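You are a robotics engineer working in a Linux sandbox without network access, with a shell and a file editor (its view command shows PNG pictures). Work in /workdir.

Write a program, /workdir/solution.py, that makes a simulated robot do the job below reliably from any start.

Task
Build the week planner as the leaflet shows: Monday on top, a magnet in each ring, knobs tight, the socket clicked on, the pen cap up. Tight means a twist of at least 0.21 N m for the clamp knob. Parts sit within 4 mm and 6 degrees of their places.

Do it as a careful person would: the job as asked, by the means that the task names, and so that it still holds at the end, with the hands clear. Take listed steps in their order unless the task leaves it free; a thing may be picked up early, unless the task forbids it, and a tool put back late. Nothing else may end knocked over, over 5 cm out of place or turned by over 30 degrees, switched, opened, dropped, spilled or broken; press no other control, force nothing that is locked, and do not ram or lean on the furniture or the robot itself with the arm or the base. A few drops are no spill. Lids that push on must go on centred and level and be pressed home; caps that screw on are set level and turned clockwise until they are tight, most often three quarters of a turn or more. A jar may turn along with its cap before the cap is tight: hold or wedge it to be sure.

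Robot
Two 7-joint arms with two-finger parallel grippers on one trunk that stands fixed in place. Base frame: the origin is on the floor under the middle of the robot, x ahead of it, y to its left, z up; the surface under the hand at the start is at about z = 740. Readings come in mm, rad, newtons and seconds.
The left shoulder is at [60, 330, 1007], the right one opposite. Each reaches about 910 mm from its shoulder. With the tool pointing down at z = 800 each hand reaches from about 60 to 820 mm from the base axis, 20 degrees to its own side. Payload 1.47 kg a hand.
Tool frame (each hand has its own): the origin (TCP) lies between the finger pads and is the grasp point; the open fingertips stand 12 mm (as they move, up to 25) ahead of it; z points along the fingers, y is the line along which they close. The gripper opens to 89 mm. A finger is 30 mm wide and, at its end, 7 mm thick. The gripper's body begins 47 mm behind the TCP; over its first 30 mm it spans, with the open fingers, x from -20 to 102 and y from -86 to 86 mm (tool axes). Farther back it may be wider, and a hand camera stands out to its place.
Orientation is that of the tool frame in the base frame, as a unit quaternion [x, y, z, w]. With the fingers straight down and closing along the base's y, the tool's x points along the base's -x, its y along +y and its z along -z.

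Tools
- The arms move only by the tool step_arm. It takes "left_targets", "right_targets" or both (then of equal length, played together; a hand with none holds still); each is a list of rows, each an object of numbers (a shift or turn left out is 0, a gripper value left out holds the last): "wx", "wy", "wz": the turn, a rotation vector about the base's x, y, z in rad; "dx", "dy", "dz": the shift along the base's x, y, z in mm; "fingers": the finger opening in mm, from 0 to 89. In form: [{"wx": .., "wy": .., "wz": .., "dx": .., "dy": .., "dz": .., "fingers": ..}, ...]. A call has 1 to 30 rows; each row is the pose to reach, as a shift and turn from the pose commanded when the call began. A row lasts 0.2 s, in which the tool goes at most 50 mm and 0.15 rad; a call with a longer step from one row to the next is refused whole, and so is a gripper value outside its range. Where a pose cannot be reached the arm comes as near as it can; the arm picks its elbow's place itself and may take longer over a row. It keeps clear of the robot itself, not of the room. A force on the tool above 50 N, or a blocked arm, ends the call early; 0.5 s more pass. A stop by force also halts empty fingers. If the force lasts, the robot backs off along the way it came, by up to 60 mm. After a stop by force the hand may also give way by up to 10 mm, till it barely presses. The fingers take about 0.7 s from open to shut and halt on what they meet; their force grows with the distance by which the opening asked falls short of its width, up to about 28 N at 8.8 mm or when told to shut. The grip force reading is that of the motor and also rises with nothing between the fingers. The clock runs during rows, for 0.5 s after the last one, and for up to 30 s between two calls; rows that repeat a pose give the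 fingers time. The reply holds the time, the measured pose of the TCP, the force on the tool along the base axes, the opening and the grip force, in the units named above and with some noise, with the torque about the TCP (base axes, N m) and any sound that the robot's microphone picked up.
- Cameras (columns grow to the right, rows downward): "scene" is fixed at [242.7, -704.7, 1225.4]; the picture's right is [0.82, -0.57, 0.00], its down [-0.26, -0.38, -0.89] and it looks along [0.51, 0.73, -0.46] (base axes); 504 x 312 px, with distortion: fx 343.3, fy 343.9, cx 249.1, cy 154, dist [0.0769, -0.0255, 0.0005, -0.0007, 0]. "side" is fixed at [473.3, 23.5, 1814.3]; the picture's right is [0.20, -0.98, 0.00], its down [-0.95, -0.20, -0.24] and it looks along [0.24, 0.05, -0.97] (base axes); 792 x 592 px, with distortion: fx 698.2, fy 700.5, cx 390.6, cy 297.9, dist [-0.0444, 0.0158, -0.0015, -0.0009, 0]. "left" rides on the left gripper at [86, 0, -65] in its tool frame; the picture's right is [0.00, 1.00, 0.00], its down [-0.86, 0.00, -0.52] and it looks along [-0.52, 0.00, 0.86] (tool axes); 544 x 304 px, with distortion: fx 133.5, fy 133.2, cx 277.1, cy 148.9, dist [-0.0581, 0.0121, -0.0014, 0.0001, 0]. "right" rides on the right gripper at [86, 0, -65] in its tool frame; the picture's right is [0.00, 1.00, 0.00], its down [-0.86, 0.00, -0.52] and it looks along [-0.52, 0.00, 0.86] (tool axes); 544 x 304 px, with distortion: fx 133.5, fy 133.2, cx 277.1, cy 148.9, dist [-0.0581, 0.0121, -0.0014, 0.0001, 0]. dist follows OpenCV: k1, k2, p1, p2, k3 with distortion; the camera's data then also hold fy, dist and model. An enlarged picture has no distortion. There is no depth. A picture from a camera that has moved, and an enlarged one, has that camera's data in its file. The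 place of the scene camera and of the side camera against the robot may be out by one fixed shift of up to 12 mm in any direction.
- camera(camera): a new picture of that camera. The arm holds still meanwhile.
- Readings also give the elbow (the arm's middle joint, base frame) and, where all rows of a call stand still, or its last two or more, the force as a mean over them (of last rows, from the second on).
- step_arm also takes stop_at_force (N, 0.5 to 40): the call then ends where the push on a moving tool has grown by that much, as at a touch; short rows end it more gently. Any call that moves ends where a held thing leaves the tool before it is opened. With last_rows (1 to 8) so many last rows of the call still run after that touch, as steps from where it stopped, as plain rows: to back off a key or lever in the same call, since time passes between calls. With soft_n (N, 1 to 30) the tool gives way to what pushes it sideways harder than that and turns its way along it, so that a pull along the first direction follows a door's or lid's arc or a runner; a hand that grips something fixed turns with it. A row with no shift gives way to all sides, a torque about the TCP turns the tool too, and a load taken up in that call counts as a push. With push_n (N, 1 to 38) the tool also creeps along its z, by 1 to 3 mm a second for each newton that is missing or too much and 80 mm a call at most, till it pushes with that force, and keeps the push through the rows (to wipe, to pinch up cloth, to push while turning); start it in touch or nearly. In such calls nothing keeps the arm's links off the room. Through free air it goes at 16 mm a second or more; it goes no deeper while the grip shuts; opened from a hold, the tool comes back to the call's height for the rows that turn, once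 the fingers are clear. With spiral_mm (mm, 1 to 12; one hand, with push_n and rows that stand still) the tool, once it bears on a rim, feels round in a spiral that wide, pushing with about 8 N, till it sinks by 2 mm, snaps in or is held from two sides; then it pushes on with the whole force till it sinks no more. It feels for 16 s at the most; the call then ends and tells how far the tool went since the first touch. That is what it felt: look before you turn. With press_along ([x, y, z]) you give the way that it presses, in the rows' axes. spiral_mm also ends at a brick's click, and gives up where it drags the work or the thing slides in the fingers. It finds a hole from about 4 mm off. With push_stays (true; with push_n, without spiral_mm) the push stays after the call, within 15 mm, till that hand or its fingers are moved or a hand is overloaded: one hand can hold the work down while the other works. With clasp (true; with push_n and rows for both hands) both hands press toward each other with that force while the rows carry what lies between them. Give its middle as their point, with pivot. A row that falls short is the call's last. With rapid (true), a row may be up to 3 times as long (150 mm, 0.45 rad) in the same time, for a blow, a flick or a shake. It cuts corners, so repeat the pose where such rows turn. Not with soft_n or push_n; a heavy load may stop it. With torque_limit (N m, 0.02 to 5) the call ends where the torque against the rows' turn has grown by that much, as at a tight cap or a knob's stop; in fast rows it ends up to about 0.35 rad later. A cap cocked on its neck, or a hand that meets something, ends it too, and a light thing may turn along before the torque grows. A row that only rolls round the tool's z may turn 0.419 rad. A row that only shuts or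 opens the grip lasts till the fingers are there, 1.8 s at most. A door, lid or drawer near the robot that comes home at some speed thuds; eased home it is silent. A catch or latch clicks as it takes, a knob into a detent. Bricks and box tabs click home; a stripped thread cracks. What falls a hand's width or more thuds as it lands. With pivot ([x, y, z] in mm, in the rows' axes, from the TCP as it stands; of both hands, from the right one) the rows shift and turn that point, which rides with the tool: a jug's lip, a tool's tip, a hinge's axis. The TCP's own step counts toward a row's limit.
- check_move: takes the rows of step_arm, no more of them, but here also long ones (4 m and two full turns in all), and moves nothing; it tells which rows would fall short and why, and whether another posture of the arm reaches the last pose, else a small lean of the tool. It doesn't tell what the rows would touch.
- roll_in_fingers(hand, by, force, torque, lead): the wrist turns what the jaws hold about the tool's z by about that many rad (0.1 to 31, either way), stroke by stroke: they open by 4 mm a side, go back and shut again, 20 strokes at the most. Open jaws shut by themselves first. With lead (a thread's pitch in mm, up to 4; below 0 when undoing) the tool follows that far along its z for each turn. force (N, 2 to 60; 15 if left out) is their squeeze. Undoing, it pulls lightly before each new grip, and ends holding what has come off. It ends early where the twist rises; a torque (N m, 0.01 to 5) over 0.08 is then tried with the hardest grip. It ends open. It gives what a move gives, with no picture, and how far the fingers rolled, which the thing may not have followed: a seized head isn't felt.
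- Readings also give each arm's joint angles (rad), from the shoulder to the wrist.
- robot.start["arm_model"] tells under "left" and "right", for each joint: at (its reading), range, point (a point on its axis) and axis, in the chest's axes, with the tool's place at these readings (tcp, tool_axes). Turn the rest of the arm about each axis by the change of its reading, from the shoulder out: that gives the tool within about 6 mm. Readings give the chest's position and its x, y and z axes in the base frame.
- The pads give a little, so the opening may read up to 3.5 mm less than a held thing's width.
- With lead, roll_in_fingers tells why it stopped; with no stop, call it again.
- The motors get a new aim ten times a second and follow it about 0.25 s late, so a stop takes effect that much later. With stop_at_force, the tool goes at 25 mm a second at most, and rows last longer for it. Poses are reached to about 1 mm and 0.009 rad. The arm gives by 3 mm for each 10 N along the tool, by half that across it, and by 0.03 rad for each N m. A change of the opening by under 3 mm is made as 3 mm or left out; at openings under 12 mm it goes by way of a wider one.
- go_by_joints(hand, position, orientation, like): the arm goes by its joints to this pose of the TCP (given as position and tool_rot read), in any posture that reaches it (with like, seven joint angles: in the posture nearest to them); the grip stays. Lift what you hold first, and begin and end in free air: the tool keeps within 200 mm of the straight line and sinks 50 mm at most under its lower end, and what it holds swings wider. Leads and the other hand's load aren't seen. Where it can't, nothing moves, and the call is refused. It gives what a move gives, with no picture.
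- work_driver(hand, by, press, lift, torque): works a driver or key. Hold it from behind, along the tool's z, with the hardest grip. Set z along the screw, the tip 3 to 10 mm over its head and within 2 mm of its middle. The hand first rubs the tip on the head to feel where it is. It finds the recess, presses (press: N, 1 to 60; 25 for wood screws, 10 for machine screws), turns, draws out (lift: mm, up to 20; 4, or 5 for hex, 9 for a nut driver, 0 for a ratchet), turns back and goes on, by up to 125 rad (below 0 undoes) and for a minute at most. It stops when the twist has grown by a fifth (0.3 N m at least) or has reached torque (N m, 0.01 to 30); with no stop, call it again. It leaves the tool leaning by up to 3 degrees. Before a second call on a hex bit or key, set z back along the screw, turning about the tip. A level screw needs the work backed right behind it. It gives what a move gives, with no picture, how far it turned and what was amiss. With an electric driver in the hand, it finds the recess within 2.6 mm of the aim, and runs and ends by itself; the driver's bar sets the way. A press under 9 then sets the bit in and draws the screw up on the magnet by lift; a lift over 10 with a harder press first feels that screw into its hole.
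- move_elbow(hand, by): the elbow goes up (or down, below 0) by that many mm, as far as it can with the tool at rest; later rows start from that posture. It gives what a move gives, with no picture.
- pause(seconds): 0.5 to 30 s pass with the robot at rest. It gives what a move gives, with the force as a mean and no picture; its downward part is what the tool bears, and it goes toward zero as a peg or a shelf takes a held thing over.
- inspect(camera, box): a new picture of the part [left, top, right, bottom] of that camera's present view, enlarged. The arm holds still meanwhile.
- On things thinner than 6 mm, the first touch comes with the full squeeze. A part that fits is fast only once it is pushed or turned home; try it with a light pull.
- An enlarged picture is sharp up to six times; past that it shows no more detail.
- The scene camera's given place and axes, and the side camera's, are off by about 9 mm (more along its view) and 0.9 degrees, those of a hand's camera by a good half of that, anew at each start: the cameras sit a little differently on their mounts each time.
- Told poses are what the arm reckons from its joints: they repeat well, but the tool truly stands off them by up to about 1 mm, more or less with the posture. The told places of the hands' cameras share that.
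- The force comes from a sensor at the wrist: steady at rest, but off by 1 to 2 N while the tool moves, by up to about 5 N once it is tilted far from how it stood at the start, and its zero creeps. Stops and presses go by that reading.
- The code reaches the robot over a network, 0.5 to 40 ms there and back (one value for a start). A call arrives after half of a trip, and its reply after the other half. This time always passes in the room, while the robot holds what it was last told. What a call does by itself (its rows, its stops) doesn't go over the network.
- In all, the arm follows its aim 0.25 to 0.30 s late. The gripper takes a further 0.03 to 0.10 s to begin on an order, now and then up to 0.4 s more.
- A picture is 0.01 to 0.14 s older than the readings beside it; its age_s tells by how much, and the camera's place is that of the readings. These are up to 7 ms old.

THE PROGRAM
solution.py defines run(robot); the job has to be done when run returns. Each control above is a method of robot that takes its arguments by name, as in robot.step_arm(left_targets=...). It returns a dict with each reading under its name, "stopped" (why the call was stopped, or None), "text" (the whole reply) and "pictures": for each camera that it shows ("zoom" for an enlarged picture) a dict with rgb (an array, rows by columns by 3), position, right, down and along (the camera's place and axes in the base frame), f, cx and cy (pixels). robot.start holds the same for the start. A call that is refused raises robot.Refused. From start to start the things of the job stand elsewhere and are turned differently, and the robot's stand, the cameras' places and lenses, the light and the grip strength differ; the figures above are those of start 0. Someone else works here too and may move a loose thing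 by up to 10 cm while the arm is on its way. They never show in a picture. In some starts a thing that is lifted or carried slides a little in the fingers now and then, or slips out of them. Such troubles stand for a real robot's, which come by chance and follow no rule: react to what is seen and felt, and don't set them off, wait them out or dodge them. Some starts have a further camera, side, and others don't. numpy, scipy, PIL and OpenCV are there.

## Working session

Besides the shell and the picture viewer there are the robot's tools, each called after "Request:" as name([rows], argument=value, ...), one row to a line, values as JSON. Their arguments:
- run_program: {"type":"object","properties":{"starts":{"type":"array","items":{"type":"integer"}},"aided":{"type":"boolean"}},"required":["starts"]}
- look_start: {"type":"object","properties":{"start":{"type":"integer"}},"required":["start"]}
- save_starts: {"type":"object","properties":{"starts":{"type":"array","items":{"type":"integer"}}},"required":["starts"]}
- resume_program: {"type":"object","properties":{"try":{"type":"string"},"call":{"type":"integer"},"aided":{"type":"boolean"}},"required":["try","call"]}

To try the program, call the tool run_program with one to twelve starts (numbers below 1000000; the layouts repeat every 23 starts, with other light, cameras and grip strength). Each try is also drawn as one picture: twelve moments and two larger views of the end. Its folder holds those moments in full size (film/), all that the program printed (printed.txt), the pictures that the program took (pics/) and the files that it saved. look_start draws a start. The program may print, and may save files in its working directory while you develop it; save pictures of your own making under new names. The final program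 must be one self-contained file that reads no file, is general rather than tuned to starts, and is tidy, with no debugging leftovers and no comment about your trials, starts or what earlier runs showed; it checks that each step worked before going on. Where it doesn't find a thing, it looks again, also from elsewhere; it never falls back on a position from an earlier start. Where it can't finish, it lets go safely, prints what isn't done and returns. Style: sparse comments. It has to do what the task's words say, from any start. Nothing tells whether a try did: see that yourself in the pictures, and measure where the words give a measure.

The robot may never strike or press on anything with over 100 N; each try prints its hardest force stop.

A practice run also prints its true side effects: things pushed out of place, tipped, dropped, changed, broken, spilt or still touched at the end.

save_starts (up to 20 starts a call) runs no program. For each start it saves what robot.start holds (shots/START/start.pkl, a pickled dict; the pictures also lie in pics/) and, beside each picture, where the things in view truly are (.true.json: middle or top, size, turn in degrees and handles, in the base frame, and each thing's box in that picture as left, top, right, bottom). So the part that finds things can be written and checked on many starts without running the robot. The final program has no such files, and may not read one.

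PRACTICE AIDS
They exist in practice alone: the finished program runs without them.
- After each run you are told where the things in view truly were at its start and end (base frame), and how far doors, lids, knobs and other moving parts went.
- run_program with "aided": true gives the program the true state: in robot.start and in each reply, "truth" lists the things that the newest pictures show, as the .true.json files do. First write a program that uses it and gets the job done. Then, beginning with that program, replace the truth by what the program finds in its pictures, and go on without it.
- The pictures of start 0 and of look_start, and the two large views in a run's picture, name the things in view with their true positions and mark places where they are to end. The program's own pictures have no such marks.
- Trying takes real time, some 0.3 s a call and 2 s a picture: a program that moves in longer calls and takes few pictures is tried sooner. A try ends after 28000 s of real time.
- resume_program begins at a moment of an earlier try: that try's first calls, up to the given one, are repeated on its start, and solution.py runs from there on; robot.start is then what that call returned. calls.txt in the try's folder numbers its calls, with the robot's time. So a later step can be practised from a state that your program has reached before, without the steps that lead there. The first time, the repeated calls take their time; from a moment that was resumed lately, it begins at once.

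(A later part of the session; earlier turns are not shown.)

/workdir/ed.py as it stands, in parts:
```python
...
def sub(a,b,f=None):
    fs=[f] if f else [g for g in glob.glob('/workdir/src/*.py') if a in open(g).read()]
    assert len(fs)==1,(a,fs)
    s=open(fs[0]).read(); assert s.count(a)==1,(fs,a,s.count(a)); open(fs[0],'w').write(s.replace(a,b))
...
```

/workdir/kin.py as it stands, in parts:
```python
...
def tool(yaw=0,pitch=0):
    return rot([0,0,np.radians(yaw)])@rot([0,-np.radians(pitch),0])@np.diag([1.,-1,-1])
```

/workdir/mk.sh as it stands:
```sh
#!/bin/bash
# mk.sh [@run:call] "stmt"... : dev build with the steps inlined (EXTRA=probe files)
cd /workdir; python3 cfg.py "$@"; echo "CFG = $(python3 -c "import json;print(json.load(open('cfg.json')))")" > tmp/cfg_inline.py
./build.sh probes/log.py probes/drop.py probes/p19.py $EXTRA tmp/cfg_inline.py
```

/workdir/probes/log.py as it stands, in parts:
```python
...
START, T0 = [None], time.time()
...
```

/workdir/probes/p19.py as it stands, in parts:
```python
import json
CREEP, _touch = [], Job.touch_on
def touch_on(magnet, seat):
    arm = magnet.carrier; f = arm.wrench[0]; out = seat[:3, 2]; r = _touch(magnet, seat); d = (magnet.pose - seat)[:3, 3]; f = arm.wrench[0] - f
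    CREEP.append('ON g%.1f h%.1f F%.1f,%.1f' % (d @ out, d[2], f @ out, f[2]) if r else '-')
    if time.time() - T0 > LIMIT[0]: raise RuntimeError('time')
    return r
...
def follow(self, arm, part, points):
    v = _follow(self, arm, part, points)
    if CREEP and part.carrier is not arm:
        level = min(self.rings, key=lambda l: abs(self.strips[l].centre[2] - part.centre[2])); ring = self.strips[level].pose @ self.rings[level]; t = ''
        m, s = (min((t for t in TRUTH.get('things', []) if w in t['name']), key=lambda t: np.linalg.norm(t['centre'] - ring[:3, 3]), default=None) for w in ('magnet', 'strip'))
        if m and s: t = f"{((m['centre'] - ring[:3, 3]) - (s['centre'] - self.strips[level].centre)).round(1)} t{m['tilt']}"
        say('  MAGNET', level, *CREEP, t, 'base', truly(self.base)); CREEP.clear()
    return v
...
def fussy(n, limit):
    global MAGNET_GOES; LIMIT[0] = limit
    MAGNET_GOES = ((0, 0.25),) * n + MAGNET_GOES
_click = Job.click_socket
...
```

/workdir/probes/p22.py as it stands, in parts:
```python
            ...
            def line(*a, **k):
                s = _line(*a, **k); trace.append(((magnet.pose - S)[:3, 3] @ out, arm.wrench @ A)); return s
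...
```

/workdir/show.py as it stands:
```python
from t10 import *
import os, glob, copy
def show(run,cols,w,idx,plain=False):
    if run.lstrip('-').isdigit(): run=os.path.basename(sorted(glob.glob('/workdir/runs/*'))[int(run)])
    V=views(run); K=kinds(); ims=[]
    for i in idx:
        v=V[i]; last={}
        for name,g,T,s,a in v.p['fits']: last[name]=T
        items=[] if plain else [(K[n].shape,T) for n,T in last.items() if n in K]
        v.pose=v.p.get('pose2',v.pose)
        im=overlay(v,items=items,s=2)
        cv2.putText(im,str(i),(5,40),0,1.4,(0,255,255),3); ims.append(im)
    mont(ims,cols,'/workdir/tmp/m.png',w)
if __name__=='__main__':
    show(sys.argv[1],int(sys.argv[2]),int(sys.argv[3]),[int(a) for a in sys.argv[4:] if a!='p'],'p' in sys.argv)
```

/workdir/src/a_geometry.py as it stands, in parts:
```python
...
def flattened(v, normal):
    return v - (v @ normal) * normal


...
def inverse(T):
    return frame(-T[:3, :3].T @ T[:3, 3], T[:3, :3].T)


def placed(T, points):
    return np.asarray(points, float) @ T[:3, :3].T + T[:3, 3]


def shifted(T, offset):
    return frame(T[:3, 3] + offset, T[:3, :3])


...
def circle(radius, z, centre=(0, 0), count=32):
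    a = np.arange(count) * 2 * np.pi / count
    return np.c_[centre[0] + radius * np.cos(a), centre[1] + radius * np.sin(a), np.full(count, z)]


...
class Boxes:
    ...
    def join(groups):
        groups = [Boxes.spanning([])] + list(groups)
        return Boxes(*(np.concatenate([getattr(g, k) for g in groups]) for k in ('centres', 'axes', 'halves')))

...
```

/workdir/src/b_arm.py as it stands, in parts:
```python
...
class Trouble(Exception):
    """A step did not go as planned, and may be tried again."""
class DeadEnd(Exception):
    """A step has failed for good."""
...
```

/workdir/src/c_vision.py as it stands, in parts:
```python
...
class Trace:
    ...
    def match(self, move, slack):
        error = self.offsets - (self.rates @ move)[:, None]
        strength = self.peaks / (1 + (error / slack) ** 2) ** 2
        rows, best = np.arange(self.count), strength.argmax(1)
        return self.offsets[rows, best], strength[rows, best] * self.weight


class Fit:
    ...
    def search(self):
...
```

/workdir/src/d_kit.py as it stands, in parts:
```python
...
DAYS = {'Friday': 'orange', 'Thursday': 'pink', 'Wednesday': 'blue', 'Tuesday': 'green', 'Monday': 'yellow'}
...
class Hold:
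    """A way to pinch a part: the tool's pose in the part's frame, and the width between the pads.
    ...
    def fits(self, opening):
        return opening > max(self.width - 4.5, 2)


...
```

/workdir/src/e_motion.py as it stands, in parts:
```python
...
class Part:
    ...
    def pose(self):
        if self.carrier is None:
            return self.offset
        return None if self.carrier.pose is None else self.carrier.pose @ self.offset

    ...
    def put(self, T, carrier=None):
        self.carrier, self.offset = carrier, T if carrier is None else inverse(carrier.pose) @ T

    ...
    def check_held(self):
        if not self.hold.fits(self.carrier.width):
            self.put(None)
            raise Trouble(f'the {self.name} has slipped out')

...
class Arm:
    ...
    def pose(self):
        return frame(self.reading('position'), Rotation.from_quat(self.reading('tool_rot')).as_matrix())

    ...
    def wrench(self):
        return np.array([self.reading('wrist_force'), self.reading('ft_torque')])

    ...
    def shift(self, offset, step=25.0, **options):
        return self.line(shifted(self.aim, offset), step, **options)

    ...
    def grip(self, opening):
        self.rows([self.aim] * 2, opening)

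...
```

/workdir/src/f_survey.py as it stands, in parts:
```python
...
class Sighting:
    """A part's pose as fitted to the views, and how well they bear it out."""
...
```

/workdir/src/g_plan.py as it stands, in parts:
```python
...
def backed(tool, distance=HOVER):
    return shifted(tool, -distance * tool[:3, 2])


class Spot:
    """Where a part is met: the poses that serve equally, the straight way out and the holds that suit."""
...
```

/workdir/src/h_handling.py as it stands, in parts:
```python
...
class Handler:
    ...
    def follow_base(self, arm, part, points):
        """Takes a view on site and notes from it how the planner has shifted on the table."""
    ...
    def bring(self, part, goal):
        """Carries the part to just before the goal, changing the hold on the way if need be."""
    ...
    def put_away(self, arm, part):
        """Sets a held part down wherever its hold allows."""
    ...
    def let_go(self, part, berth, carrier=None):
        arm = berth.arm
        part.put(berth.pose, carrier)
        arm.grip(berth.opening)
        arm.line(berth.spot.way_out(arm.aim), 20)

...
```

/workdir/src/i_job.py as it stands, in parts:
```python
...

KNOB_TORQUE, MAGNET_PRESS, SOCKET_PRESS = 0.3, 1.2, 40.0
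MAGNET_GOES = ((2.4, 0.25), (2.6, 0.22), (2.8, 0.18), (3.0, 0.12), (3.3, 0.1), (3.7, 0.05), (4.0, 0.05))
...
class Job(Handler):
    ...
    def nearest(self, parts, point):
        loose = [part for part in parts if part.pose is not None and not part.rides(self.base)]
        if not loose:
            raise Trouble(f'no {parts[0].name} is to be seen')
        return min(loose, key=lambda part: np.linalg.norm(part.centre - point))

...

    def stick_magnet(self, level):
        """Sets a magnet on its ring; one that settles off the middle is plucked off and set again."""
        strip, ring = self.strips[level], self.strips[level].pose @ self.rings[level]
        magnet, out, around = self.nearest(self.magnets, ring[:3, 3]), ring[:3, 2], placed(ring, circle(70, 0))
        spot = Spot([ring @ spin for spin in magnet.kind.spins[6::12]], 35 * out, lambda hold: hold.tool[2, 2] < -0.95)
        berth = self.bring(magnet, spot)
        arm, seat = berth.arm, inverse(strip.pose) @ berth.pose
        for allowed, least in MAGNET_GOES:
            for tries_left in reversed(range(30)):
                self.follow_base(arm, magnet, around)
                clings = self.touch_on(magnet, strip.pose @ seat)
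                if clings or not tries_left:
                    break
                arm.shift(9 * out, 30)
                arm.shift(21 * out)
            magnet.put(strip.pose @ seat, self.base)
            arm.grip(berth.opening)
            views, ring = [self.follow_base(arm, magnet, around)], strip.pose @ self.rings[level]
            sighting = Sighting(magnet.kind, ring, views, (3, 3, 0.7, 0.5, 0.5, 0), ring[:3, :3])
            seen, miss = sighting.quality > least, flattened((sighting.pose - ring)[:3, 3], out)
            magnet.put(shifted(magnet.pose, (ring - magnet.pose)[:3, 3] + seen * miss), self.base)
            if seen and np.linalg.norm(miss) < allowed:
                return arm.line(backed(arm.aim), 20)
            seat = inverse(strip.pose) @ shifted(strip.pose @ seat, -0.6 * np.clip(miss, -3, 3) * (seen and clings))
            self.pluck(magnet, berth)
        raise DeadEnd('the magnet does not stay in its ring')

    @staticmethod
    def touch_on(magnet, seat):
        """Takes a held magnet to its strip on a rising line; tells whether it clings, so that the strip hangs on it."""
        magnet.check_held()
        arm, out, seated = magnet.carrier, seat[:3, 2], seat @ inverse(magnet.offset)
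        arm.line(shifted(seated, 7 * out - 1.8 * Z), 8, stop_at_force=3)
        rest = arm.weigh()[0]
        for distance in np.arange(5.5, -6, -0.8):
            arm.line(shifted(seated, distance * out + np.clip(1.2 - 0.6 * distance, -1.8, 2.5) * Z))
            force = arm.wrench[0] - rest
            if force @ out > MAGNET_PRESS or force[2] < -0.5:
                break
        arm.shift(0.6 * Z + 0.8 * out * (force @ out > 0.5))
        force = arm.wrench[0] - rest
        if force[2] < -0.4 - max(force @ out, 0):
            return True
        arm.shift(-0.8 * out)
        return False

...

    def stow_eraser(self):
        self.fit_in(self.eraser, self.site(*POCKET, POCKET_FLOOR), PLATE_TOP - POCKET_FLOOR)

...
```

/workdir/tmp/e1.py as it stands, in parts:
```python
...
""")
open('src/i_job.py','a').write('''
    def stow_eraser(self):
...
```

```bash
cd /workdir && cat ed.py
python3 - <<'E'
import re
s=open('src/i_job.py').read()
a=s.index("    def stick_magnet("); b=s.index("    def stow_eraser(")
s=s[:a]+'''    def stick_magnet(self, level):
        """Sets a magnet on its ring; one that settles off the middle is plucked off and set again."""
        strip, aim = self.strips[level], self.rings[level]
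        magnet = self.nearest(self.magnets, (strip.pose @ aim)[:3, 3])
        for allowed in MAGNET_MISSES:
            berth = self.offer(magnet, level, aim)
            arm, ring = berth.arm, strip.pose @ self.rings[level]
            magnet.put(shifted(magnet.pose, (ring - magnet.pose)[:3, 3]), self.base)
            arm.grip(berth.opening)
            views, ring = [self.follow_base(arm, magnet, placed(ring, circle(70, 0)))], strip.pose @ self.rings[level]
            sighting = Sighting(magnet.kind, ring, views, (3, 3, 0.7, 0.5, 0.5, 0), ring[:3, :3])
            seen = sighting.quality > 0.08
            miss = seen * flattened((sighting.pose - ring)[:3, 3], ring[:3, 2])
            magnet.put(shifted(magnet.pose, miss), self.base)
            if seen and np.linalg.norm(miss) < allowed:
                return arm.line(backed(arm.aim), 20)
            aim = inverse(strip.pose) @ shifted(strip.pose @ aim, -0.4 * np.clip(miss, -3, 3))
            self.pluck(magnet, berth)
            self.put_away(arm, magnet)
        raise DeadEnd('the magnet does not stay in its ring')

    def offer(self, magnet, level, aim):
        """Brings a magnet to a strip, in a fresh grip each time, till it clings so that the strips hang on it."""
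        strip = self.strips[level]
        for _ in range(12):
            ring = strip.pose @ aim
            out, poses = ring[:3, 2], [ring @ spin for spin in magnet.kind.spins[6::12]]
            berth = self.bring(magnet, Spot(poses, 35 * out, lambda hold: hold.tool[2, 2] < -0.95))
            arm, seat = berth.arm, inverse(strip.pose) @ berth.pose
            for _ in range(max(level, 1)):
                self.follow_base(arm, magnet, placed(ring, circle(70, 0)))
                if self.touch_on(magnet, strip.pose @ seat, STRIP_WEIGHT * (len(DAYS) - level)):
                    return berth
                self.jerk_off(arm, out)
            self.put_away(arm, magnet)
        raise DeadEnd('the magnet does not cling')

    @staticmethod
    def touch_on(magnet, seat, weight):
        """Takes a held magnet to its strip on a rising line; tells whether it then bears the weight of the strips."""
        magnet.check_held()
        arm, out, seated = magnet.carrier, seat[:3, 2], seat @ inverse(magnet.offset)
        arm.line(shifted(seated, 7 * out - 1.8 * Z), 8, stop_at_force=3)
        rest = arm.weigh()[0]
        for distance in np.arange(5.5, -6, -0.8):
            arm.line(shifted(seated, distance * out + np.clip(1.2 - 0.6 * distance, -1.8, 2.5) * Z))
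            force = arm.wrench[0] - rest
            if force @ out > 1.2 or force[2] < -0.5:
                break
        arm.shift(1.2 * Z + 0.8 * out * (force @ out > 0.5))
        force = arm.weigh()[0] - rest
        borne = -force[2] - max(force @ out, 0)
        if borne < 0.15 + 0.4 * weight:
            return False
        arm.shift(-1.2 * Z)
        for _ in range(12 * (borne < 1.2)):
            if (arm.wrench[0] - rest) @ out < MAGNET_PRESS:
                arm.shift(-0.6 * out)
        return True

    def pluck(self, magnet, berth):
        """Takes hold of a magnet on the planner again and pulls it off."""
        arm, out = berth.arm, magnet.pose[:3, 2]
        arm.shift(flattened((magnet.pose @ magnet.hold.tool - arm.aim)[:3, 3], out), 5, stop_at_force=5)
        arm.grip(4)
        if not magnet.hold.fits(arm.width):
            self.let_go(magnet, berth)
            magnet.put(None)
            raise Trouble('the magnet has fallen off')
        magnet.put(magnet.pose, arm)
        magnet.looks = None
        self.snatch(arm, out)

    @staticmethod
    def snatch(arm, out):
        """Draws a magnet back too quickly for the planner to follow."""
        arm.shift(9 * out, 30)
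        arm.shift(21 * out)

'''.replace('jerk_off','snatch')+s[b:]
s=s.replace("KNOB_TORQUE, MAGNET_PRESS, SOCKET_PRESS = 0.3, 1.2, 40.0","KNOB_TORQUE, MAGNET_PRESS, SOCKET_PRESS, STRIP_WEIGHT = 0.3, 2.5, 40.0, 0.7")
s=re.sub(r"MAGNET_GOES = .*","MAGNET_MISSES = (2.7, 2.9, 3.1, 3.3, 3.5, 3.7, 3.9)",s)
open('src/i_job.py','w').write(s)
p=open('probes/p19.py').read()
a=p.index("def touch_on("); b=p.index("    if time.time() - T0 > LIMIT")
p=p[:a]+'''def touch_on(magnet, seat, weight):
    arm = magnet.carrier; out = seat[:3, 2]; W = []
    def weigh(): w = Arm.weigh(arm); W.append((w[0], (magnet.pose - seat)[:3, 3])); return w
    arm.weigh = weigh
    try: r = _touch(magnet, seat, weight)
    finally: del arm.weigh
    f, d = W[1][0] - W[0][0], W[1][1]
    CREEP.append('%s%s g%.1f F%.1f,%.1f' % ('' if magnet.hold is HELD[0] else arm.hand[0].upper() + '%.0f' % magnet.hold.tool[2, 3], 'ON' if r else '-', d @ out, f @ out, f[2]) + (' P%.1f' % ((arm.wrench[0] - W[0][0]) @ out) if r else '')); HELD[0] = magnet.hold = Hold(magnet.hold.tool, magnet.hold.width, 0)
'''+p[b:]
p=p.replace("CREEP, _touch = [], Job.touch_on","CREEP, _touch, HELD = [], Job.touch_on, [None]").replace("global MAGNET_GOES;","global MAGNET_MISSES;").replace("MAGNET_GOES = ((0, 0.25),) * n + MAGNET_GOES","MAGNET_MISSES = (0,) * n + MAGNET_MISSES")
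open('probes/p19.py','w').write(p)
E
./mk.sh @044_start7:798 "fussy(2,1700)" "tolerant(13)"
```

```text
import glob
def sub(a,b,f=None):
    fs=[f] if f else [g for g in glob.glob('/workdir/src/*.py') if a in open(g).read()]
    assert len(fs)==1,(a,fs)
    s=open(fs[0]).read(); assert s.count(a)==1,(fs,a,s.count(a)); open(fs[0],'w').write(s.replace(a,b))
def span(a,b,new):
    """replace from the start of a up to the start of b (b=None: end of file)"""
    fs=[g for g in glob.glob('/workdir/src/*.py') if a in open(g).read()]; assert len(fs)==1,(a,fs)
    s=open(fs[0]).read(); assert s.count(a)==1,(a,s.count(a)); i=s.index(a); j=len(s) if b is None else s.index(b,i+1); open(fs[0],'w').write(s[:i]+new+s[j:])
2477 solution.py
```

Request:
resume_program(try="044_start7", call=798, aided=true)

```text
start 7: the program ran to its end; ended at 3837 s after 2452 calls; force stops 0; side effects: planner magnet on the floor; planner magnet on the floor; picture: runs/068_start7/film.png
truly, at the start (base frame, mm): planner base middle [699.0, 53.0, 760.0], turned -115.0 degrees; grooved post middle [714.0, -154.0, 751.0], turned -82.0 degrees; grooved post middle [696.0, -228.0, 751.0], turned -89.0 degrees; head rail middle [666.0, -284.0, 750.0], turned 4.0 degrees; day strip middle [729.0, 360.0, 759.0], turned -90.0 degrees; pin magnet middle [559.0, 146.0, 751.0], turned -70.0 degrees; day strip middle [553.0, 373.0, 755.0], turned -90.0 degrees; pin magnet middle [531.0, 94.0, 751.0], turned -107.0 degrees; day strip middle [787.0, 340.0, 743.0], turned -91.0 degrees; pin magnet middle [531.0, 46.0, 751.0], turned -88.0 degrees; day strip middle [573.0, 353.0, 743.0], turned -90.0 degrees; pin magnet middle [555.0, -9.0, 751.0], turned -87.0 degrees; day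 strip middle [671.0, 333.0, 759.0], turned -105.0 degrees; pin magnet middle [535.0, -97.0, 751.0], turned -76.0 degrees; planner pen middle [825.0, 320.0, 751.0], turned -180.0 degrees; mini eraser middle [879.0, -278.0, 753.0], turned -8.0 degrees
truly, at the end (base frame, mm): planner base middle [623.0, 21.0, 760.0], turned -90.0 degrees; grooved post middle [643.0, 136.0, 856.0], turned -90.0 degrees; grooved post middle [644.0, -94.0, 856.0], turned 90.0 degrees; head rail middle [643.0, 21.0, 944.0], turned 90.0 degrees; day strip middle [643.0, 21.0, 795.0], turned -90.0 degrees; pin magnet middle [521.0, 220.0, 752.0], turned -85.0 degrees; day strip middle [644.0, 21.0, 825.0], turned -90.0 degrees; pin magnet middle [-703.0, -352.0, 10.0], turned -82.0 degrees; day strip middle [643.0, 21.0, 855.0], turned -90.0 degrees; pin magnet middle [609.0, 226.0, 750.0], turned -90.0 degrees; day strip middle [643.0, 20.0, 885.0], turned -90.0 degrees; pin magnet middle [-26.0, -394.0, 10.0], turned -116.0 degrees; day strip middle [643.0, 20.0, 915.0], turned -90.0 degrees; pin magnet middle [629.0, -13.0, 914.0], turned -90.0 degrees; planner pen middle [590.0, -92.0, 836.0], turned -30.0 degrees; mini eraser middle [592.0, 82.0, 761.0], turned 90.0 degrees
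FAILED 14 the magnet is out of reach
FAILED 15 the magnet is out of reach
FAILED 16 the magnet is out of reach
FAILED 17 the magnet is out of reach
```

```bash
cd /workdir; grep -E "MAGNET|TROUBLE|TAKE|CRASH|STEP|EXAMINE|~|FAILED|socket [0-9]" runs/068*/dev.txt | ./sq | sed 's/ z\[[^]]*\] x\[[^]]*\]//g' | cut -c1-170 | head -70
```

```text
[798] STEP 13 the Monday magnet t 1303 real 1
[798] TAKE magnet left c4.8 h[0 0 33] o36 [530 46 773] -> [607 -14 915]
[854] MAGNET 4 L33- g-1.2 F0.1,-0.3 ON g-0.3 F0.1,-0.9 P2.9 [-11.4 -1.5 -0.1] t90 base true[-0.3 0.1 0] y-90 t0
[867] TAKE magnet left c4.5 h[0 0 33] o36 [581 220 773] -> [607 -13 915]
[904] MAGNET 4 L33ON g-0.2 F0.1,-0.9 P3.0 [-11.4 -0.5 -0.1] t89 base true[-0.4 0.4 0] y-90 t0
[923] TAKE magnet left c4.5 h[0 0 33] o36 [581 218 773] -> [607 -13 915]
[933] ~ step_arm stopped in row 3 (left hand): the held thing left the tool; the commanded pose is now the measured one
[933] TROUBLE the left arm was stopped on its way
[961] EXAMINE magnet True [609 226 747] up [0.95 0.26 -0.16] moved [3 15] q [0.53] [26, 27, 28] true[0 0.3 3] y-90 t100 mm 0.30 15s
[983] TAKE magnet right c4.9 h[0 0 33] o36 [534 -97 774] -> [607 -14 915]
[1063] MAGNET 4 R33- g0.5 F0.3,0.1 - g0.6 F0.1,0.0 - g0.9 F0.2,-0.2 ON g1.2 F0.0,-0.8 P2.7 [-11.2 -1.5 -0.1] t89 base true[-1.2 1.1 0] y-90 t0
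[1076] TAKE magnet right c4.7 h[7 0 33] o36 [614 -180 773] -> [609 -14 908]
[1178] TAKE magnet right c4.5 h[7 0 33] o36 [613 -180 773] -> [607 -13 908]
[1284] TAKE magnet right c4.6 h[7 0 33] o36 [613 -180 773] -> [609 -14 908]
[1374] MAGNET 4 R33- g-5.5 F-0.4,-0.2 - g-3.3 F0.3,-0.1 - g-0.4 F-0.0,-0.4 - g-2.1 F0.1,0.0 R33- g-4.1 F0.5,-0.2 - g-4.6 F0.3,-0.1 - g-4.2 F0.0,0.2 - g-2.2 F0.7,0.3 R33- 
[1389] TAKE magnet right c4.5 h[7 0 33] o36 [614 -179 773] -> [609 -14 908]
[1424] MAGNET 4 R33ON g-0.5 F-0.1,-1.1 P3.1 [-11.2 1.5 -1.1] t90 base true[-1 0.9 0] y-90 t0
[1425] STEP 14 the Tuesday magnet t 1932 real 748
[1425] TAKE magnet right c4.7 h[7 0 33] o36 [524 91 773] -> [608 22 878]
[1454] MAGNET 3 R33ON g1.6 F-0.4,-1.6 P0.1 [-12 -0.5 0] t90 base true[0.4 0.7 0] y-90 t0
[1467] TAKE magnet right c4.5 h[7 0 33] o36 [614 -180 773] -> [607 22 879]
[1477] ~ step_arm heard: thud, thud | stopped in row 12 (right hand): the held thing left the tool; the commanded pose is now the measured one
[1477] TROUBLE the right arm was stopped on its way
[1478] ~ go_by_joints heard: thud
[1519] TROUBLE the magnet is out of reach
[1561] TROUBLE the magnet is out of reach
[1602] TROUBLE the magnet is out of reach
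[1644] TROUBLE the magnet is out of reach
[1687] TROUBLE the magnet is out of reach
[1728] TROUBLE the magnet is out of reach
[1769] TROUBLE the magnet is out of reach
[1810] TROUBLE the magnet is out of reach
[1810] FAILED 14 the magnet is out of reach
[1853] STEP 15 the Wednesday magnet t 2367 real 1110
[1853] TAKE magnet right c4.9 h[7 0 33] o36 [553 -180 773] -> [607 -50 862]
[1885] MAGNET 2 R33ON g-0.0 F-0.2,-2.5 P-0.1 [-11.1 -1.5 0.8] t90 base true[-0.1 0.7 0] y-90 t0
[1900] TAKE magnet right c4.5 h[0 0 33] o36 [600 -179 773] -> [607 -50 855]
[1911] ~ step_arm heard: thud, thud, thud | stopped in row 13 (right hand): the held thing left the tool; the commanded pose is now the measured one
[1911] TROUBLE the right arm was stopped on its way
[1953] TROUBLE the magnet is out of reach
[1994] TROUBLE the magnet is out of reach
[2036] TROUBLE the magnet is out of reach
[2079] TROUBLE the magnet is out of reach
[2120] TROUBLE the magnet is out of reach
[2161] TROUBLE the magnet is out of reach
[2202] TROUBLE the magnet is out of reach
[2245] TROUBLE the magnet is out of reach
[2245] FAILED 15 the magnet is out of reach
[2286] STEP 16 the Thursday magnet t 2829 real 1482
[2286] TROUBLE the magnet is out of reach
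[2327] TROUBLE the magnet is out of reach
[2368] TROUBLE the magnet is out of reach
[2411] TROUBLE the magnet is out of reach
[2452] TROUBLE the magnet is out of reach
[2493] TROUBLE the magnet is out of reach
[2535] TROUBLE the magnet is out of reach
[2578] TROUBLE the magnet is out of reach
[2619] TROUBLE the magnet is out of reach
[2619] FAILED 16 the magnet is out of reach
[2660] STEP 17 the Friday magnet t 3195 real 1748
[2660] TROUBLE the magnet is out of reach
[2692] EXAMINE magnet False [517 214 751] up [0 0 -1] moved [9 103] q [0.34] [547, 548, 549] true[3.5 5.9 1] y-85 t0 mm 0.30 16s
[2714] TROUBLE the magnet is out of reach
[2757] TROUBLE the magnet is out of reach
[2798] TROUBLE the magnet is out of reach
[2839] TROUBLE the magnet is out of reach
[2881] TROUBLE the magnet is out of reach
[2924] TROUBLE the magnet is out of reach
[2965] TROUBLE the magnet is out of reach
[3006] TROUBLE the magnet is out of reach
```

```bash
cd /workdir
python3 - <<'E'
import glob,re,collections
for f in sorted(glob.glob('runs/*/dev.txt')):
    L=open(f).read().split('\n'); takes=0; ev=[]; last=None
    for l in L:
        m=re.match(r'\[(\d+)\] TAKE (\S+)',l)
        if m: takes+=1; last=m.group(2); held=None
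        m=re.match(r'\[(\d+)\] +held',l)
        if m: held=int(m.group(1))
        if 'left the tool' in l or 'slipped out' in l and 'CRASH' not in l:
            c=int(re.match(r'\[(\d+)\]',l).group(1)); r=re.search(r'row (\d+)',l)
            if ev and ev[-1][0]==takes: continue
            ev.append((takes,'%s#%d%s%s%s'%((last or '?')[:4],takes,'+%d'%(c-held) if last and held else 'L','r'+r.group(1) if r else 'j','t'*l.count('thud'))))
    if takes>=4: print(f.split('/')[1], takes, ' '.join(e[1] for e in ev), end=' ; ')
E
```

```text
012_start0 4  ; 014_start0 5  ; 015_start0 4  ; 017_start0 8  ; 019_start1 6  ; 020_start1 9 post#4Lr3 Frid#9Lj ; 021_start0 7  ; 022_start0 7  ; 025_start0 15 base#4+1j head#15+1jt ; 026_start2 11  ; 027_start9 18  ; 028_start0 32 head#13+2jt ; 029_start1 25 Wedn#5Lr3 head#12+1j ; 030_start9 10  ; 031_start4 11  ; 032_start4 5  ; 033_start4 4  ; 034_start12 23  ; 034_start3 10  ; 035_start12 5  ; 036_start12 12  ; 038_start12 5  ; 039_start12 9  ; 041_start3 16  ; 041_start8 14 Frid#7Lr3 ; 042_start0 21 magn#21+1jt ; 042_start7 18 base#3Lr3 Tues#12Lr3 Tues#13Lr3 Mond#16+1j ; 043_start3 30 base#7+2j ; 043_start5 66  ; 044_start0 22  ; 044_start7 23  ; 046_start1 23 base#1+1r6 ; 046_start10 30 sock#25+60r2 sock#26+61r2 ; 046_start13 24  ; 046_start20 9  ; 048_start7 5  ; 049_start7 5 magn#5+92r2 ; 057_start7 21 magn#7+1r12 ; 058_start7 5 magn#4Lr3 ; 060_start7 5  ; 061_start7 4  ; 062_start7 5  ; 067_start7 4  ; 068_start7 16 magn#3+1r3 magn#10+1r12tt magn#12+1r13ttt ; 
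```

```bash
cd /workdir && sed -i 's/for _ in range(max(level, 1)):/for _ in range(max(2 * level, 1)):/' src/i_job.py; awk '/STEP 18/{p=1} p' runs/046_start10/dev.txt | ./sq | sed 's/ x\[[^]]*\]//g; s/ s 0\.[0-9]* n [0-9]*//' | cut -c1-190 | head -60
```

```text
[1221] STEP 18 the eraser t 1662 real 1670
[1221] relay eraser NONE 0.9s
[1221] TAKE eraser right c8.6 h[0 5 -3] o89 [771 -371 769] z[0.04 -0.26 -0.97] -> [526 -220 762] z[0.97 0 -0.26]
[1229] see eraser [166] q 0.37 mm 0.30 d [-1.92 0.67 -1.07] [-0.05 -0.03 0.15]
[1233] see eraser [167] q 0.42 mm 0.30 d [0.21 -0.15 -0.9] [0.16 0.03 -0.09]
[1235] see eraser [168] q 0.36 mm 0.30 d [0.05 0.15 -0.37] [0.37 0 0.01]
[1235] see eraser [168] q 0.42 mm 1.00 d [-0.53 1.73 -2.52] [-2.93 -0.42 0.02]
[1235] held 70.9 true[-0.1 -0.4 -0.2] y9 t0
[1241] see eraser [169] q 0.19 mm 0.30 d [-0.05 -0.02 0.51] [0.1 -0.08 0.08]
[1241] see eraser [169] q 0.24 mm 1.00 d [0.75 0.05 1.51] [0.09 6.13 0.05]
[1246] see eraser [170] q 0.12 mm 0.30 d [0.18 0.27 -0.67] [0 0 0.34]
[1246] TROUBLE the eraser is not where it was
[1272] EXAMINE eraser False [739 316 750] up [0 0 1] moved [32 180] q [0.23] [177, 178, 179] true[-197.2 -536.4 5.7] y-90 t90 mm 0.30 11s
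[1283] EXAMINE eraser False [717 297 758] up [0 -1 0] moved [8 180] q [0.14] [180, 181, 182] true[-175.5 -517 -1.6] y-90 t90 mm 0.64 12s
[1292] EXAMINE eraser False [744 317 756] up [0 -1 0] moved [5 0] q [0.17] [183, 184, 185] true[-201.9 -537 0.2] y-90 t90 mm 0.38 10s
[1302] EXAMINE eraser True [613 315 736] up [0.04 0.18 0.98] moved [47 170] q [0.34] [186, 187, 188] true[-71.1 -535.4 20] y-90 t90 mm 0.30 12s
[1302] found 171 176 46.8 eras [613 315 736]
[1302] TROUBLE the eraser is out of reach
[1331] EXAMINE eraser True [542 -220 755] up [-0.01 1 0.01] moved [1 1] q [0.46] [195, 196, 197] true[0.4 0.2 0.8] y-90 t90 mm 0.00 13s
[1331] found 189 194 14.8 eras [542 -220 755]
[1331] TAKE eraser left c8.1 h[0 10 35] o89 [520 -220 766] z[0.86 0 -0.51] -> [583 71 783] z[0.5 0 -0.87]
[1341] see eraser [198] q 0.37 mm 0.00 d [-0.15 -0.17 0.09] [-0.03 0.02 0.21]
[1345] see eraser [199] q 0.41 mm 0.00 d [-0.04 0.18 -0.4] [0.25 -0.5 -0.19]
[1347] see eraser [200] q 0.40 mm 0.00 d [0.06 0.02 -0.14] [0 -0.19 -0.04]
[1347] see eraser [200] q 0.44 mm 0.00 d [1.85 -0.1 1.08] [0.05 -6.36 -0.14]
[1347] held 70.9 true[1.7 0.2 2.2] y-90 t90
[1355] see eraser [201] q 0.46 mm 0.00 d [0.64 -0.08 -0.15] [0.1 -0.16 0.03]
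[1355] see eraser [201] q 0.48 mm 0.00 d [-0.7 0.17 -0.22] [0.17 -0.83 0.05]
[1361] site 202 q 0.68 n 305 d [-0.08 0.53 0.56] [-0.11 -0.06 -0.24] eye [432 -65 885]
[1362] site 203 q 0.63 n 405 d [0.14 0.05 0.03] [0.04 -0.26 0.02] eye [488 70 819]
[1362] see eraser [202, 203] q 0.45 mm 0.13 d [-0.68 -0.09 -1.44] [0.24 3.46 -0.03]
[1362] lined True true[-1.2 0.1 0.5] y90 t1 base true[-1.1 -0.2 0] y-90 t0
[1379] lower end [-0.6 -0.6 1.1 0 0.3 -0.1] F [-1.4 3.1 6.8 -0.2 0 -0.1] steps 16 maxlat 3.1 maxT 0.21 Fz 1:2 1:4 1:7
[1382] site 204 q 0.67 n 345 d [-0.16 0.24 0.57] [-0.12 0.06 -0.3] eye [432 -65 884]
[1382] see eraser [204] q 0.58 mm 0.30 d [-1.12 0 0.2] [-0.22 -1.04 -0.32]
[1382] CONFIRM eraser true[-0.4 0.2 0] y90 t0 base true[-1.1 -0.2 0] y-90 t0
[1382] STEP 19 the socket t 1889 real 1854
[1382] TAKE socket right c4.7 h[4 0 48] o46 [692 -341 788] z[0.25 -0.07 -0.97] -> [585 -102 804] z[0.25 0.07 -0.97]
[1395] see socket [205] q 0.58 mm 0.30 d [1.26 -1.22 -1.19] [0.05 -0.11 -0.5]
[1399] see socket [206] q 0.41 mm 0.30 d [-0.09 0.03 -0.9] [-0.05 -0.11 0.01]
[1401] see socket [207] q 0.50 mm 0.30 d [0.31 -0.14 -0.11] [-0.11 -0.1 0]
[1401] see socket [207] q 0.54 mm 0.30 d [1.37 -0.42 -0.54] [0.5 2.11 0.01]
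[1401] held 25.6 
[1405] see socket [208] q 0.50 mm 0.30 d [0.2 0.06 -0.06] [0.03 -0.11 0]
[1405] see socket [208] q 0.52 mm 0.30 d [1.05 0.3 -0.38] [-0.58 2.17 0.01]
[1411] site 209 q 0.61 n 366 d [-1.45 0.08 -0.16] [-0.02 0.02 -0.19] eye [439 -47 878]
[1412] site 210 q 0.61 n 564 d [-1.01 0.1 1.46] [0.03 -0.15 0] eye [492 -129 875]
[1412] see socket [209, 210] q 0.60 mm 0.30 d [0.4 -0.48 -1.04] [0.13 0.08 -0.01]
[1412] lined True base true[-1.1 -0.2 0] y-90 t0
[1426] lower end [0 0.2 6.4 -0.2 -0.1 -0.1] F [-0.3 -0.4 4.1 0 0 0] steps 13 maxlat 2.6 maxT 0.17 Fz 7:3 7:3 6:5 6:2 6:4
[1461] ~ step_arm stopped in row 2 (right hand): the held thing left the tool; the commanded pose is now the measured one
[1463] socket 0 6:100.6 8:100.1 9:99.7 11:99.5 12:99.3 15:98.7 16:98.6 18:98.4 18:97.5 20:96.9 22:96.6 23:96.1 24:95.5 25:94.9 26:94.2 29:94.2 31:94.2 34:94.1 36:94.0 39:94.0 40:93.9 43:93.8
[1464] site 211 q 0.63 n 419 d [-0.85 0.28 1.2] [-0.04 -0.01 -0.19] eye [474 -104 903]
[1464] see socket [211] q 0.53 mm 0.30 d [0.17 -1.4 6.06] [2.07 1.19 -0.06]
[1464] TROUBLE the socket is not in its place
[1464] CONFIRM socket base true[-1.1 -0.2 0] y-90 t0
[1497] EXAMINE socket True [592 -102 784] up [-0.14 -0.12 0.98] moved [24 61] q [0.66] [218, 219, 220] mm 0.30 17s
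[1497] found 212 217 18.0 sock [592 -102 784]
[1518] TROUBLE the socket has not clicked on
[1518] socket 0 6:97.5 8:97.2 10:97.1 13:96.4 14:96.3 15:95.7 6:88.6 8:88.4 10:87.9 10:87.2
```

```bash
cd /workdir && grep -hE "socket [0-9]" runs/*/dev.txt | cut -c1-330; awk '/^.1518.*socket 0/{p=1} p' runs/046_start10/dev.txt | ./sq | grep -v "site\|see" | sed 's/ x\[[^]]*\]//g; s/ s 0\.[0-9]* n [0-9]*//' | cut -c1-170 | head -30; grep -h -B1 -A3 "snap" runs/0{39,57,68}*/dev.txt | cut -c1-200 | head; python3 show.py 046_start10 2 480 210 211 218 220
```

```text
[1463]   socket 0 6:100.6 8:100.1 9:99.7 11:99.5 12:99.3 15:98.7 16:98.6 18:98.4 18:97.5 20:96.9 22:96.6 23:96.1 24:95.5 25:94.9 26:94.2 29:94.2 31:94.2 34:94.1 36:94.0 39:94.0 40:93.9 43:93.8 5:93.9
[1518]   socket 0 6:97.5 8:97.2 10:97.1 13:96.4 14:96.3 15:95.7 6:88.6 8:88.4 10:87.9 10:87.2
[1621]   socket 0 3:100.6 6:100.4 7:100.0 9:99.8 11:99.5 12:99.2 15:99.0 16:99.0 18:98.5 18:97.3 20:97.1 21:96.8 23:96.2 24:95.6 25:94.9 26:94.5 29:94.2 31:94.2 35:94.1 36:94.1 38:93.8 40:93.5 42:93.0 4:93.2
[1882]   socket 0 3:100.9 6:100.2 8:99.9 9:99.3 10:99.3 12:99.1 15:98.6 16:98.4 17:97.8 18:97.0 20:96.6 20:96.2 22:95.2 23:94.9 24:93.9 25:93.6 28:93.4 30:93.3 33:93.3 35:93.2 39:93.0 40:93.0 42:92.9
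[4446]   socket 1 4:99.4 6:99.1 7:98.9 9:98.7 11:98.2 13:98.1 13:97.1 15:96.9 16:96.6 17:96.0 19:95.7 19:93.5 21:93.5 23:93.5 26:93.4 28:93.4 31:93.4 32:93.4 35:93.3 37:93.3 39:93.3
[3192]   socket 1 4:99.6 5:99.4 7:98.7 10:98.4 11:98.2 13:98.1 13:97.2 15:96.9 17:96.6 18:96.3 19:95.9 19:93.3
[1518] socket 0 6:97.5 8:97.2 10:97.1 13:96.4 14:96.3 15:95.7 6:88.6 8:88.4 10:87.9 10:87.2
[1549] EXAMINE socket True [591 -105 783] up [0.22 0.07 0.97] moved [20 102] q [0.66] [227, 228, 229] mm 0.30 13s
[1549] found 221 226 13.7 sock [591 -105 783]
[1549] TAKE socket right c3.0 h[-12 0 41] o46 [583 -102 802] z[0.66 -0.35 -0.66] -> [577 -98 797] z[0.84 -0.22 -0.5]
[1558] held 25.6 
[1569] lined True base true[-1.1 -0.2 0] y-90 t0
[1581] lower end [0.3 0.1 7.1 -0.1 -0.1 -0.1] F [-0.3 0.3 4.8 0 -0.1 0] steps 11 maxlat 2.1 maxT 0.12 Fz 8:2 7:4 7:3 7:5
[1619] ~ step_arm stopped in row 2 (right hand): the held thing left the tool; the commanded pose is now the measured one
[1621] socket 0 3:100.6 6:100.4 7:100.0 9:99.8 11:99.5 12:99.2 15:99.0 16:99.0 18:98.5 18:97.3 20:97.1 21:96.8 23:96.2 24:95.6 25:94.9 26:94.5 29:94.2 31:94.2 35:94.1 36:
[1622] TROUBLE the socket is not in its place
[1622] CONFIRM socket base true[-1.1 -0.2 0] y-90 t0
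[1655] EXAMINE socket True [588 -100 764] up [-0.23 -0.01 0.97] moved [13 13] q [0.39] [243, 244, 245] mm 0.30 15s
[1655] found 237 242 16.4 sock [588 -100 764]
[1655] TAKE socket right c3.3 h[-7 0 46] o46 [586 -100 787] z[0.29 -0.02 -0.96] -> [582 -99 802] z[0.48 -0.13 -0.87]
[1667] held 26.0 
[1683] lined True base true[-2.1 -0.2 0] y-91 t0
[1703] lower end [0.2 -0.2 -5.1 0 0 0] F [-0.2 -0.2 0.1 0 0 0] steps 19 maxlat 0.5 maxT 0.07 Fz 
[1704] TROUBLE the socket is upside down
[1716] TROUBLE the socket is not where it was
[1746] EXAMINE socket True [559 -171 751] up [0.5 -0.87 0] moved [49 180] q [0.66] [260, 261, 262] mm 0.30 13s
[1746] found 254 259 14.2 sock [559 -171 751]
[1746] relay socket right c5.8 h[-19 0 34] o46 [550 -168 770] z[0 0 -1] -> [523 -180 774] z[1 0 0] + right c3.4 h[-14 0 38] o46 [529 -176 778] z[0.93 -0.25 -0.26] -> [576
[1746] TAKE socket right c5.8 h[-19 0 34] o46 [550 -168 770] z[0 0 -1] -> [523 -180 774] z[1 0 0]
[1755] held 24.8 
[1770] TROUBLE the socket is not where it was
[1802] EXAMINE socket True [540 -179 763] up [0 0 1] moved [1 89] q [0.46] [274, 275, 276] mm 0.30 13s
[1802] found 268 273 14.3 sock [540 -179 763]
[1802] TAKE socket right c3.7 h[14 0 38] o46 [526 -176 777] z[0.93 -0.26 -0.25] -> [576 -97 793] z[0.93 -0.25 -0.26]
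[1814] held 25.6 
[1824] lined True base true[-2.1 -0.2 0] y-91 t0
[1149] press 25 -90 right [1.72 1.57 1.48] [ 0.9 -0.5 13.3] [-0.08  0.    0.  ]
[1150]   ~ step_arm heard: snap
[1150] press 25 -90 right [2.22 0.97 0.78] [ 0.6 -0.8 14.5] [-0.02  0.02  0.01]
[1151] press 25 -90 right [2.22 1.27 0.68] [-0.6 -2.5 17.4] [-0.08  0.08  0.01]
[1152] press 25 -90 right [1.92 1.17 0.58] [ 0.4 -1.5 18.2] [-0.03  0.03  0.01]
--
[4410]   lower end [ 0.4 -0.3  6.6 -0.   0.1 -0. ] F [-0.2 -0.4  4.  -0.  -0.   0. ] steps 12 maxlat 2.0 maxT 0.09 Fz 7:2 7:2 7:4 7:3 7:4
[4444]   ~ step_arm heard: snap
[4446]   socket 1 4:99.4 6:99.1 7:98.9 9:98.7 11:98.2 13:98.1 13:97.1 15:96.9 16:96.6 17:96.0 19:95.7 19:93.5 21:93.5 23:93.5 26:93.4 28:93.4 31:93.4 32:93.4 35:93.3 37:93.3 39:93.3
[4447]   site 649 q 0.72 n 499 d [-0.06 -0.29  0.04] [ 0.1  -0.42 -0.38] eye [478. -84. 904.]
```

View /workdir/tmp/m.png

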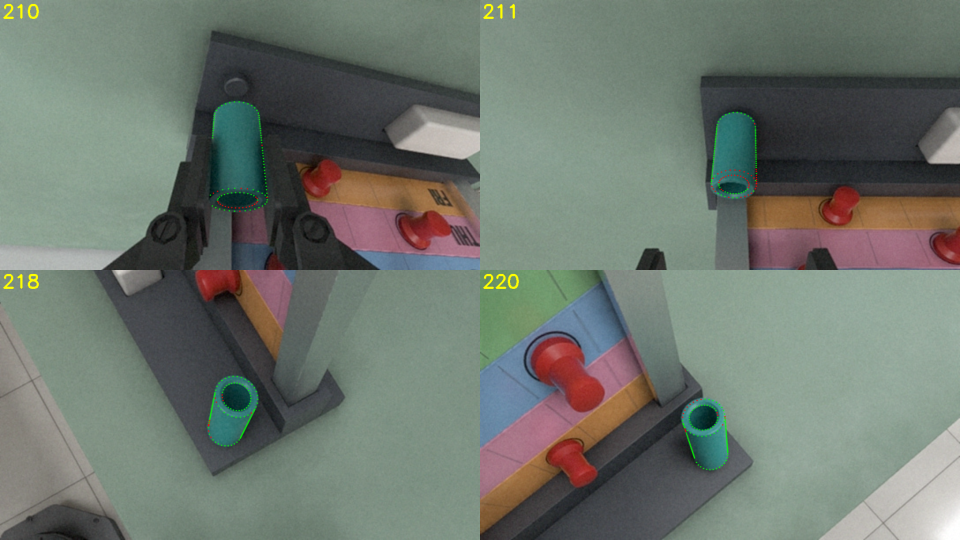

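```bash
cd /workdir && grep -E "^\[(1716|1770|188[0-9]|19[0-9][0-9])\]" runs/046_start10/dev.txt | ./sq | cut -c1-130 | head -12; python3 show.py 046_start10 2 480 166 170 253 267
```

```text
[1716] see socket [253] q 0.03 s 0.04 n 135 mm 0.30 d [-0.65 -2 0.04] [0 0 0]
[1716] TROUBLE the socket is not where it was
[1770] see socket [267] q 0.06 s 0.14 n 134 mm 0.30 d [-2.68 0.44 0.28] [0 0 -0.02]
[1770] TROUBLE the socket is not where it was
[1882] socket 0 3:100.9 6:100.2 8:99.9 9:99.3 10:99.3 12:99.1 15:98.6 16:98.4 17:97.8 18:97.0 20:96.6 20:96.2 22:95.2 23:94.9 24:9
[1883] site 283 q 0.67 n 492 d [-2.73 0.37 1.55] [0.15 -0.04 -0.2] eye [473 -103 904]
[1883] see socket [283] q 0.73 s 0.73 n 121 mm 0.30 d [-0.22 -0.94 2.22] [1.91 1.51 0.01]
[1883] CONFIRM socket base true[-2.1 -0.2 0] y-91 t0
[1883] STEP 20 the pen t 2455 real 2525
[1883] TAKE pen left c7.7 h[23 0 82] o29 [819 305 772] z[0.26 0 -0.97] x[0 -1 0] -> [566 -95 849] z[0.97 -0.26 0] x[0 0 1]
[1906] see pen [287] q 0.35 s 0.37 n 163 mm 0.04 d [-0.16 -0.03 -0.01] [-0.09 0.06 -0.01]
[1906] see pen [287] q 0.37 s 0.39 n 171 mm 0.02 d [-0.8 0.16 2.34] [0 0.36 -0.01]
```

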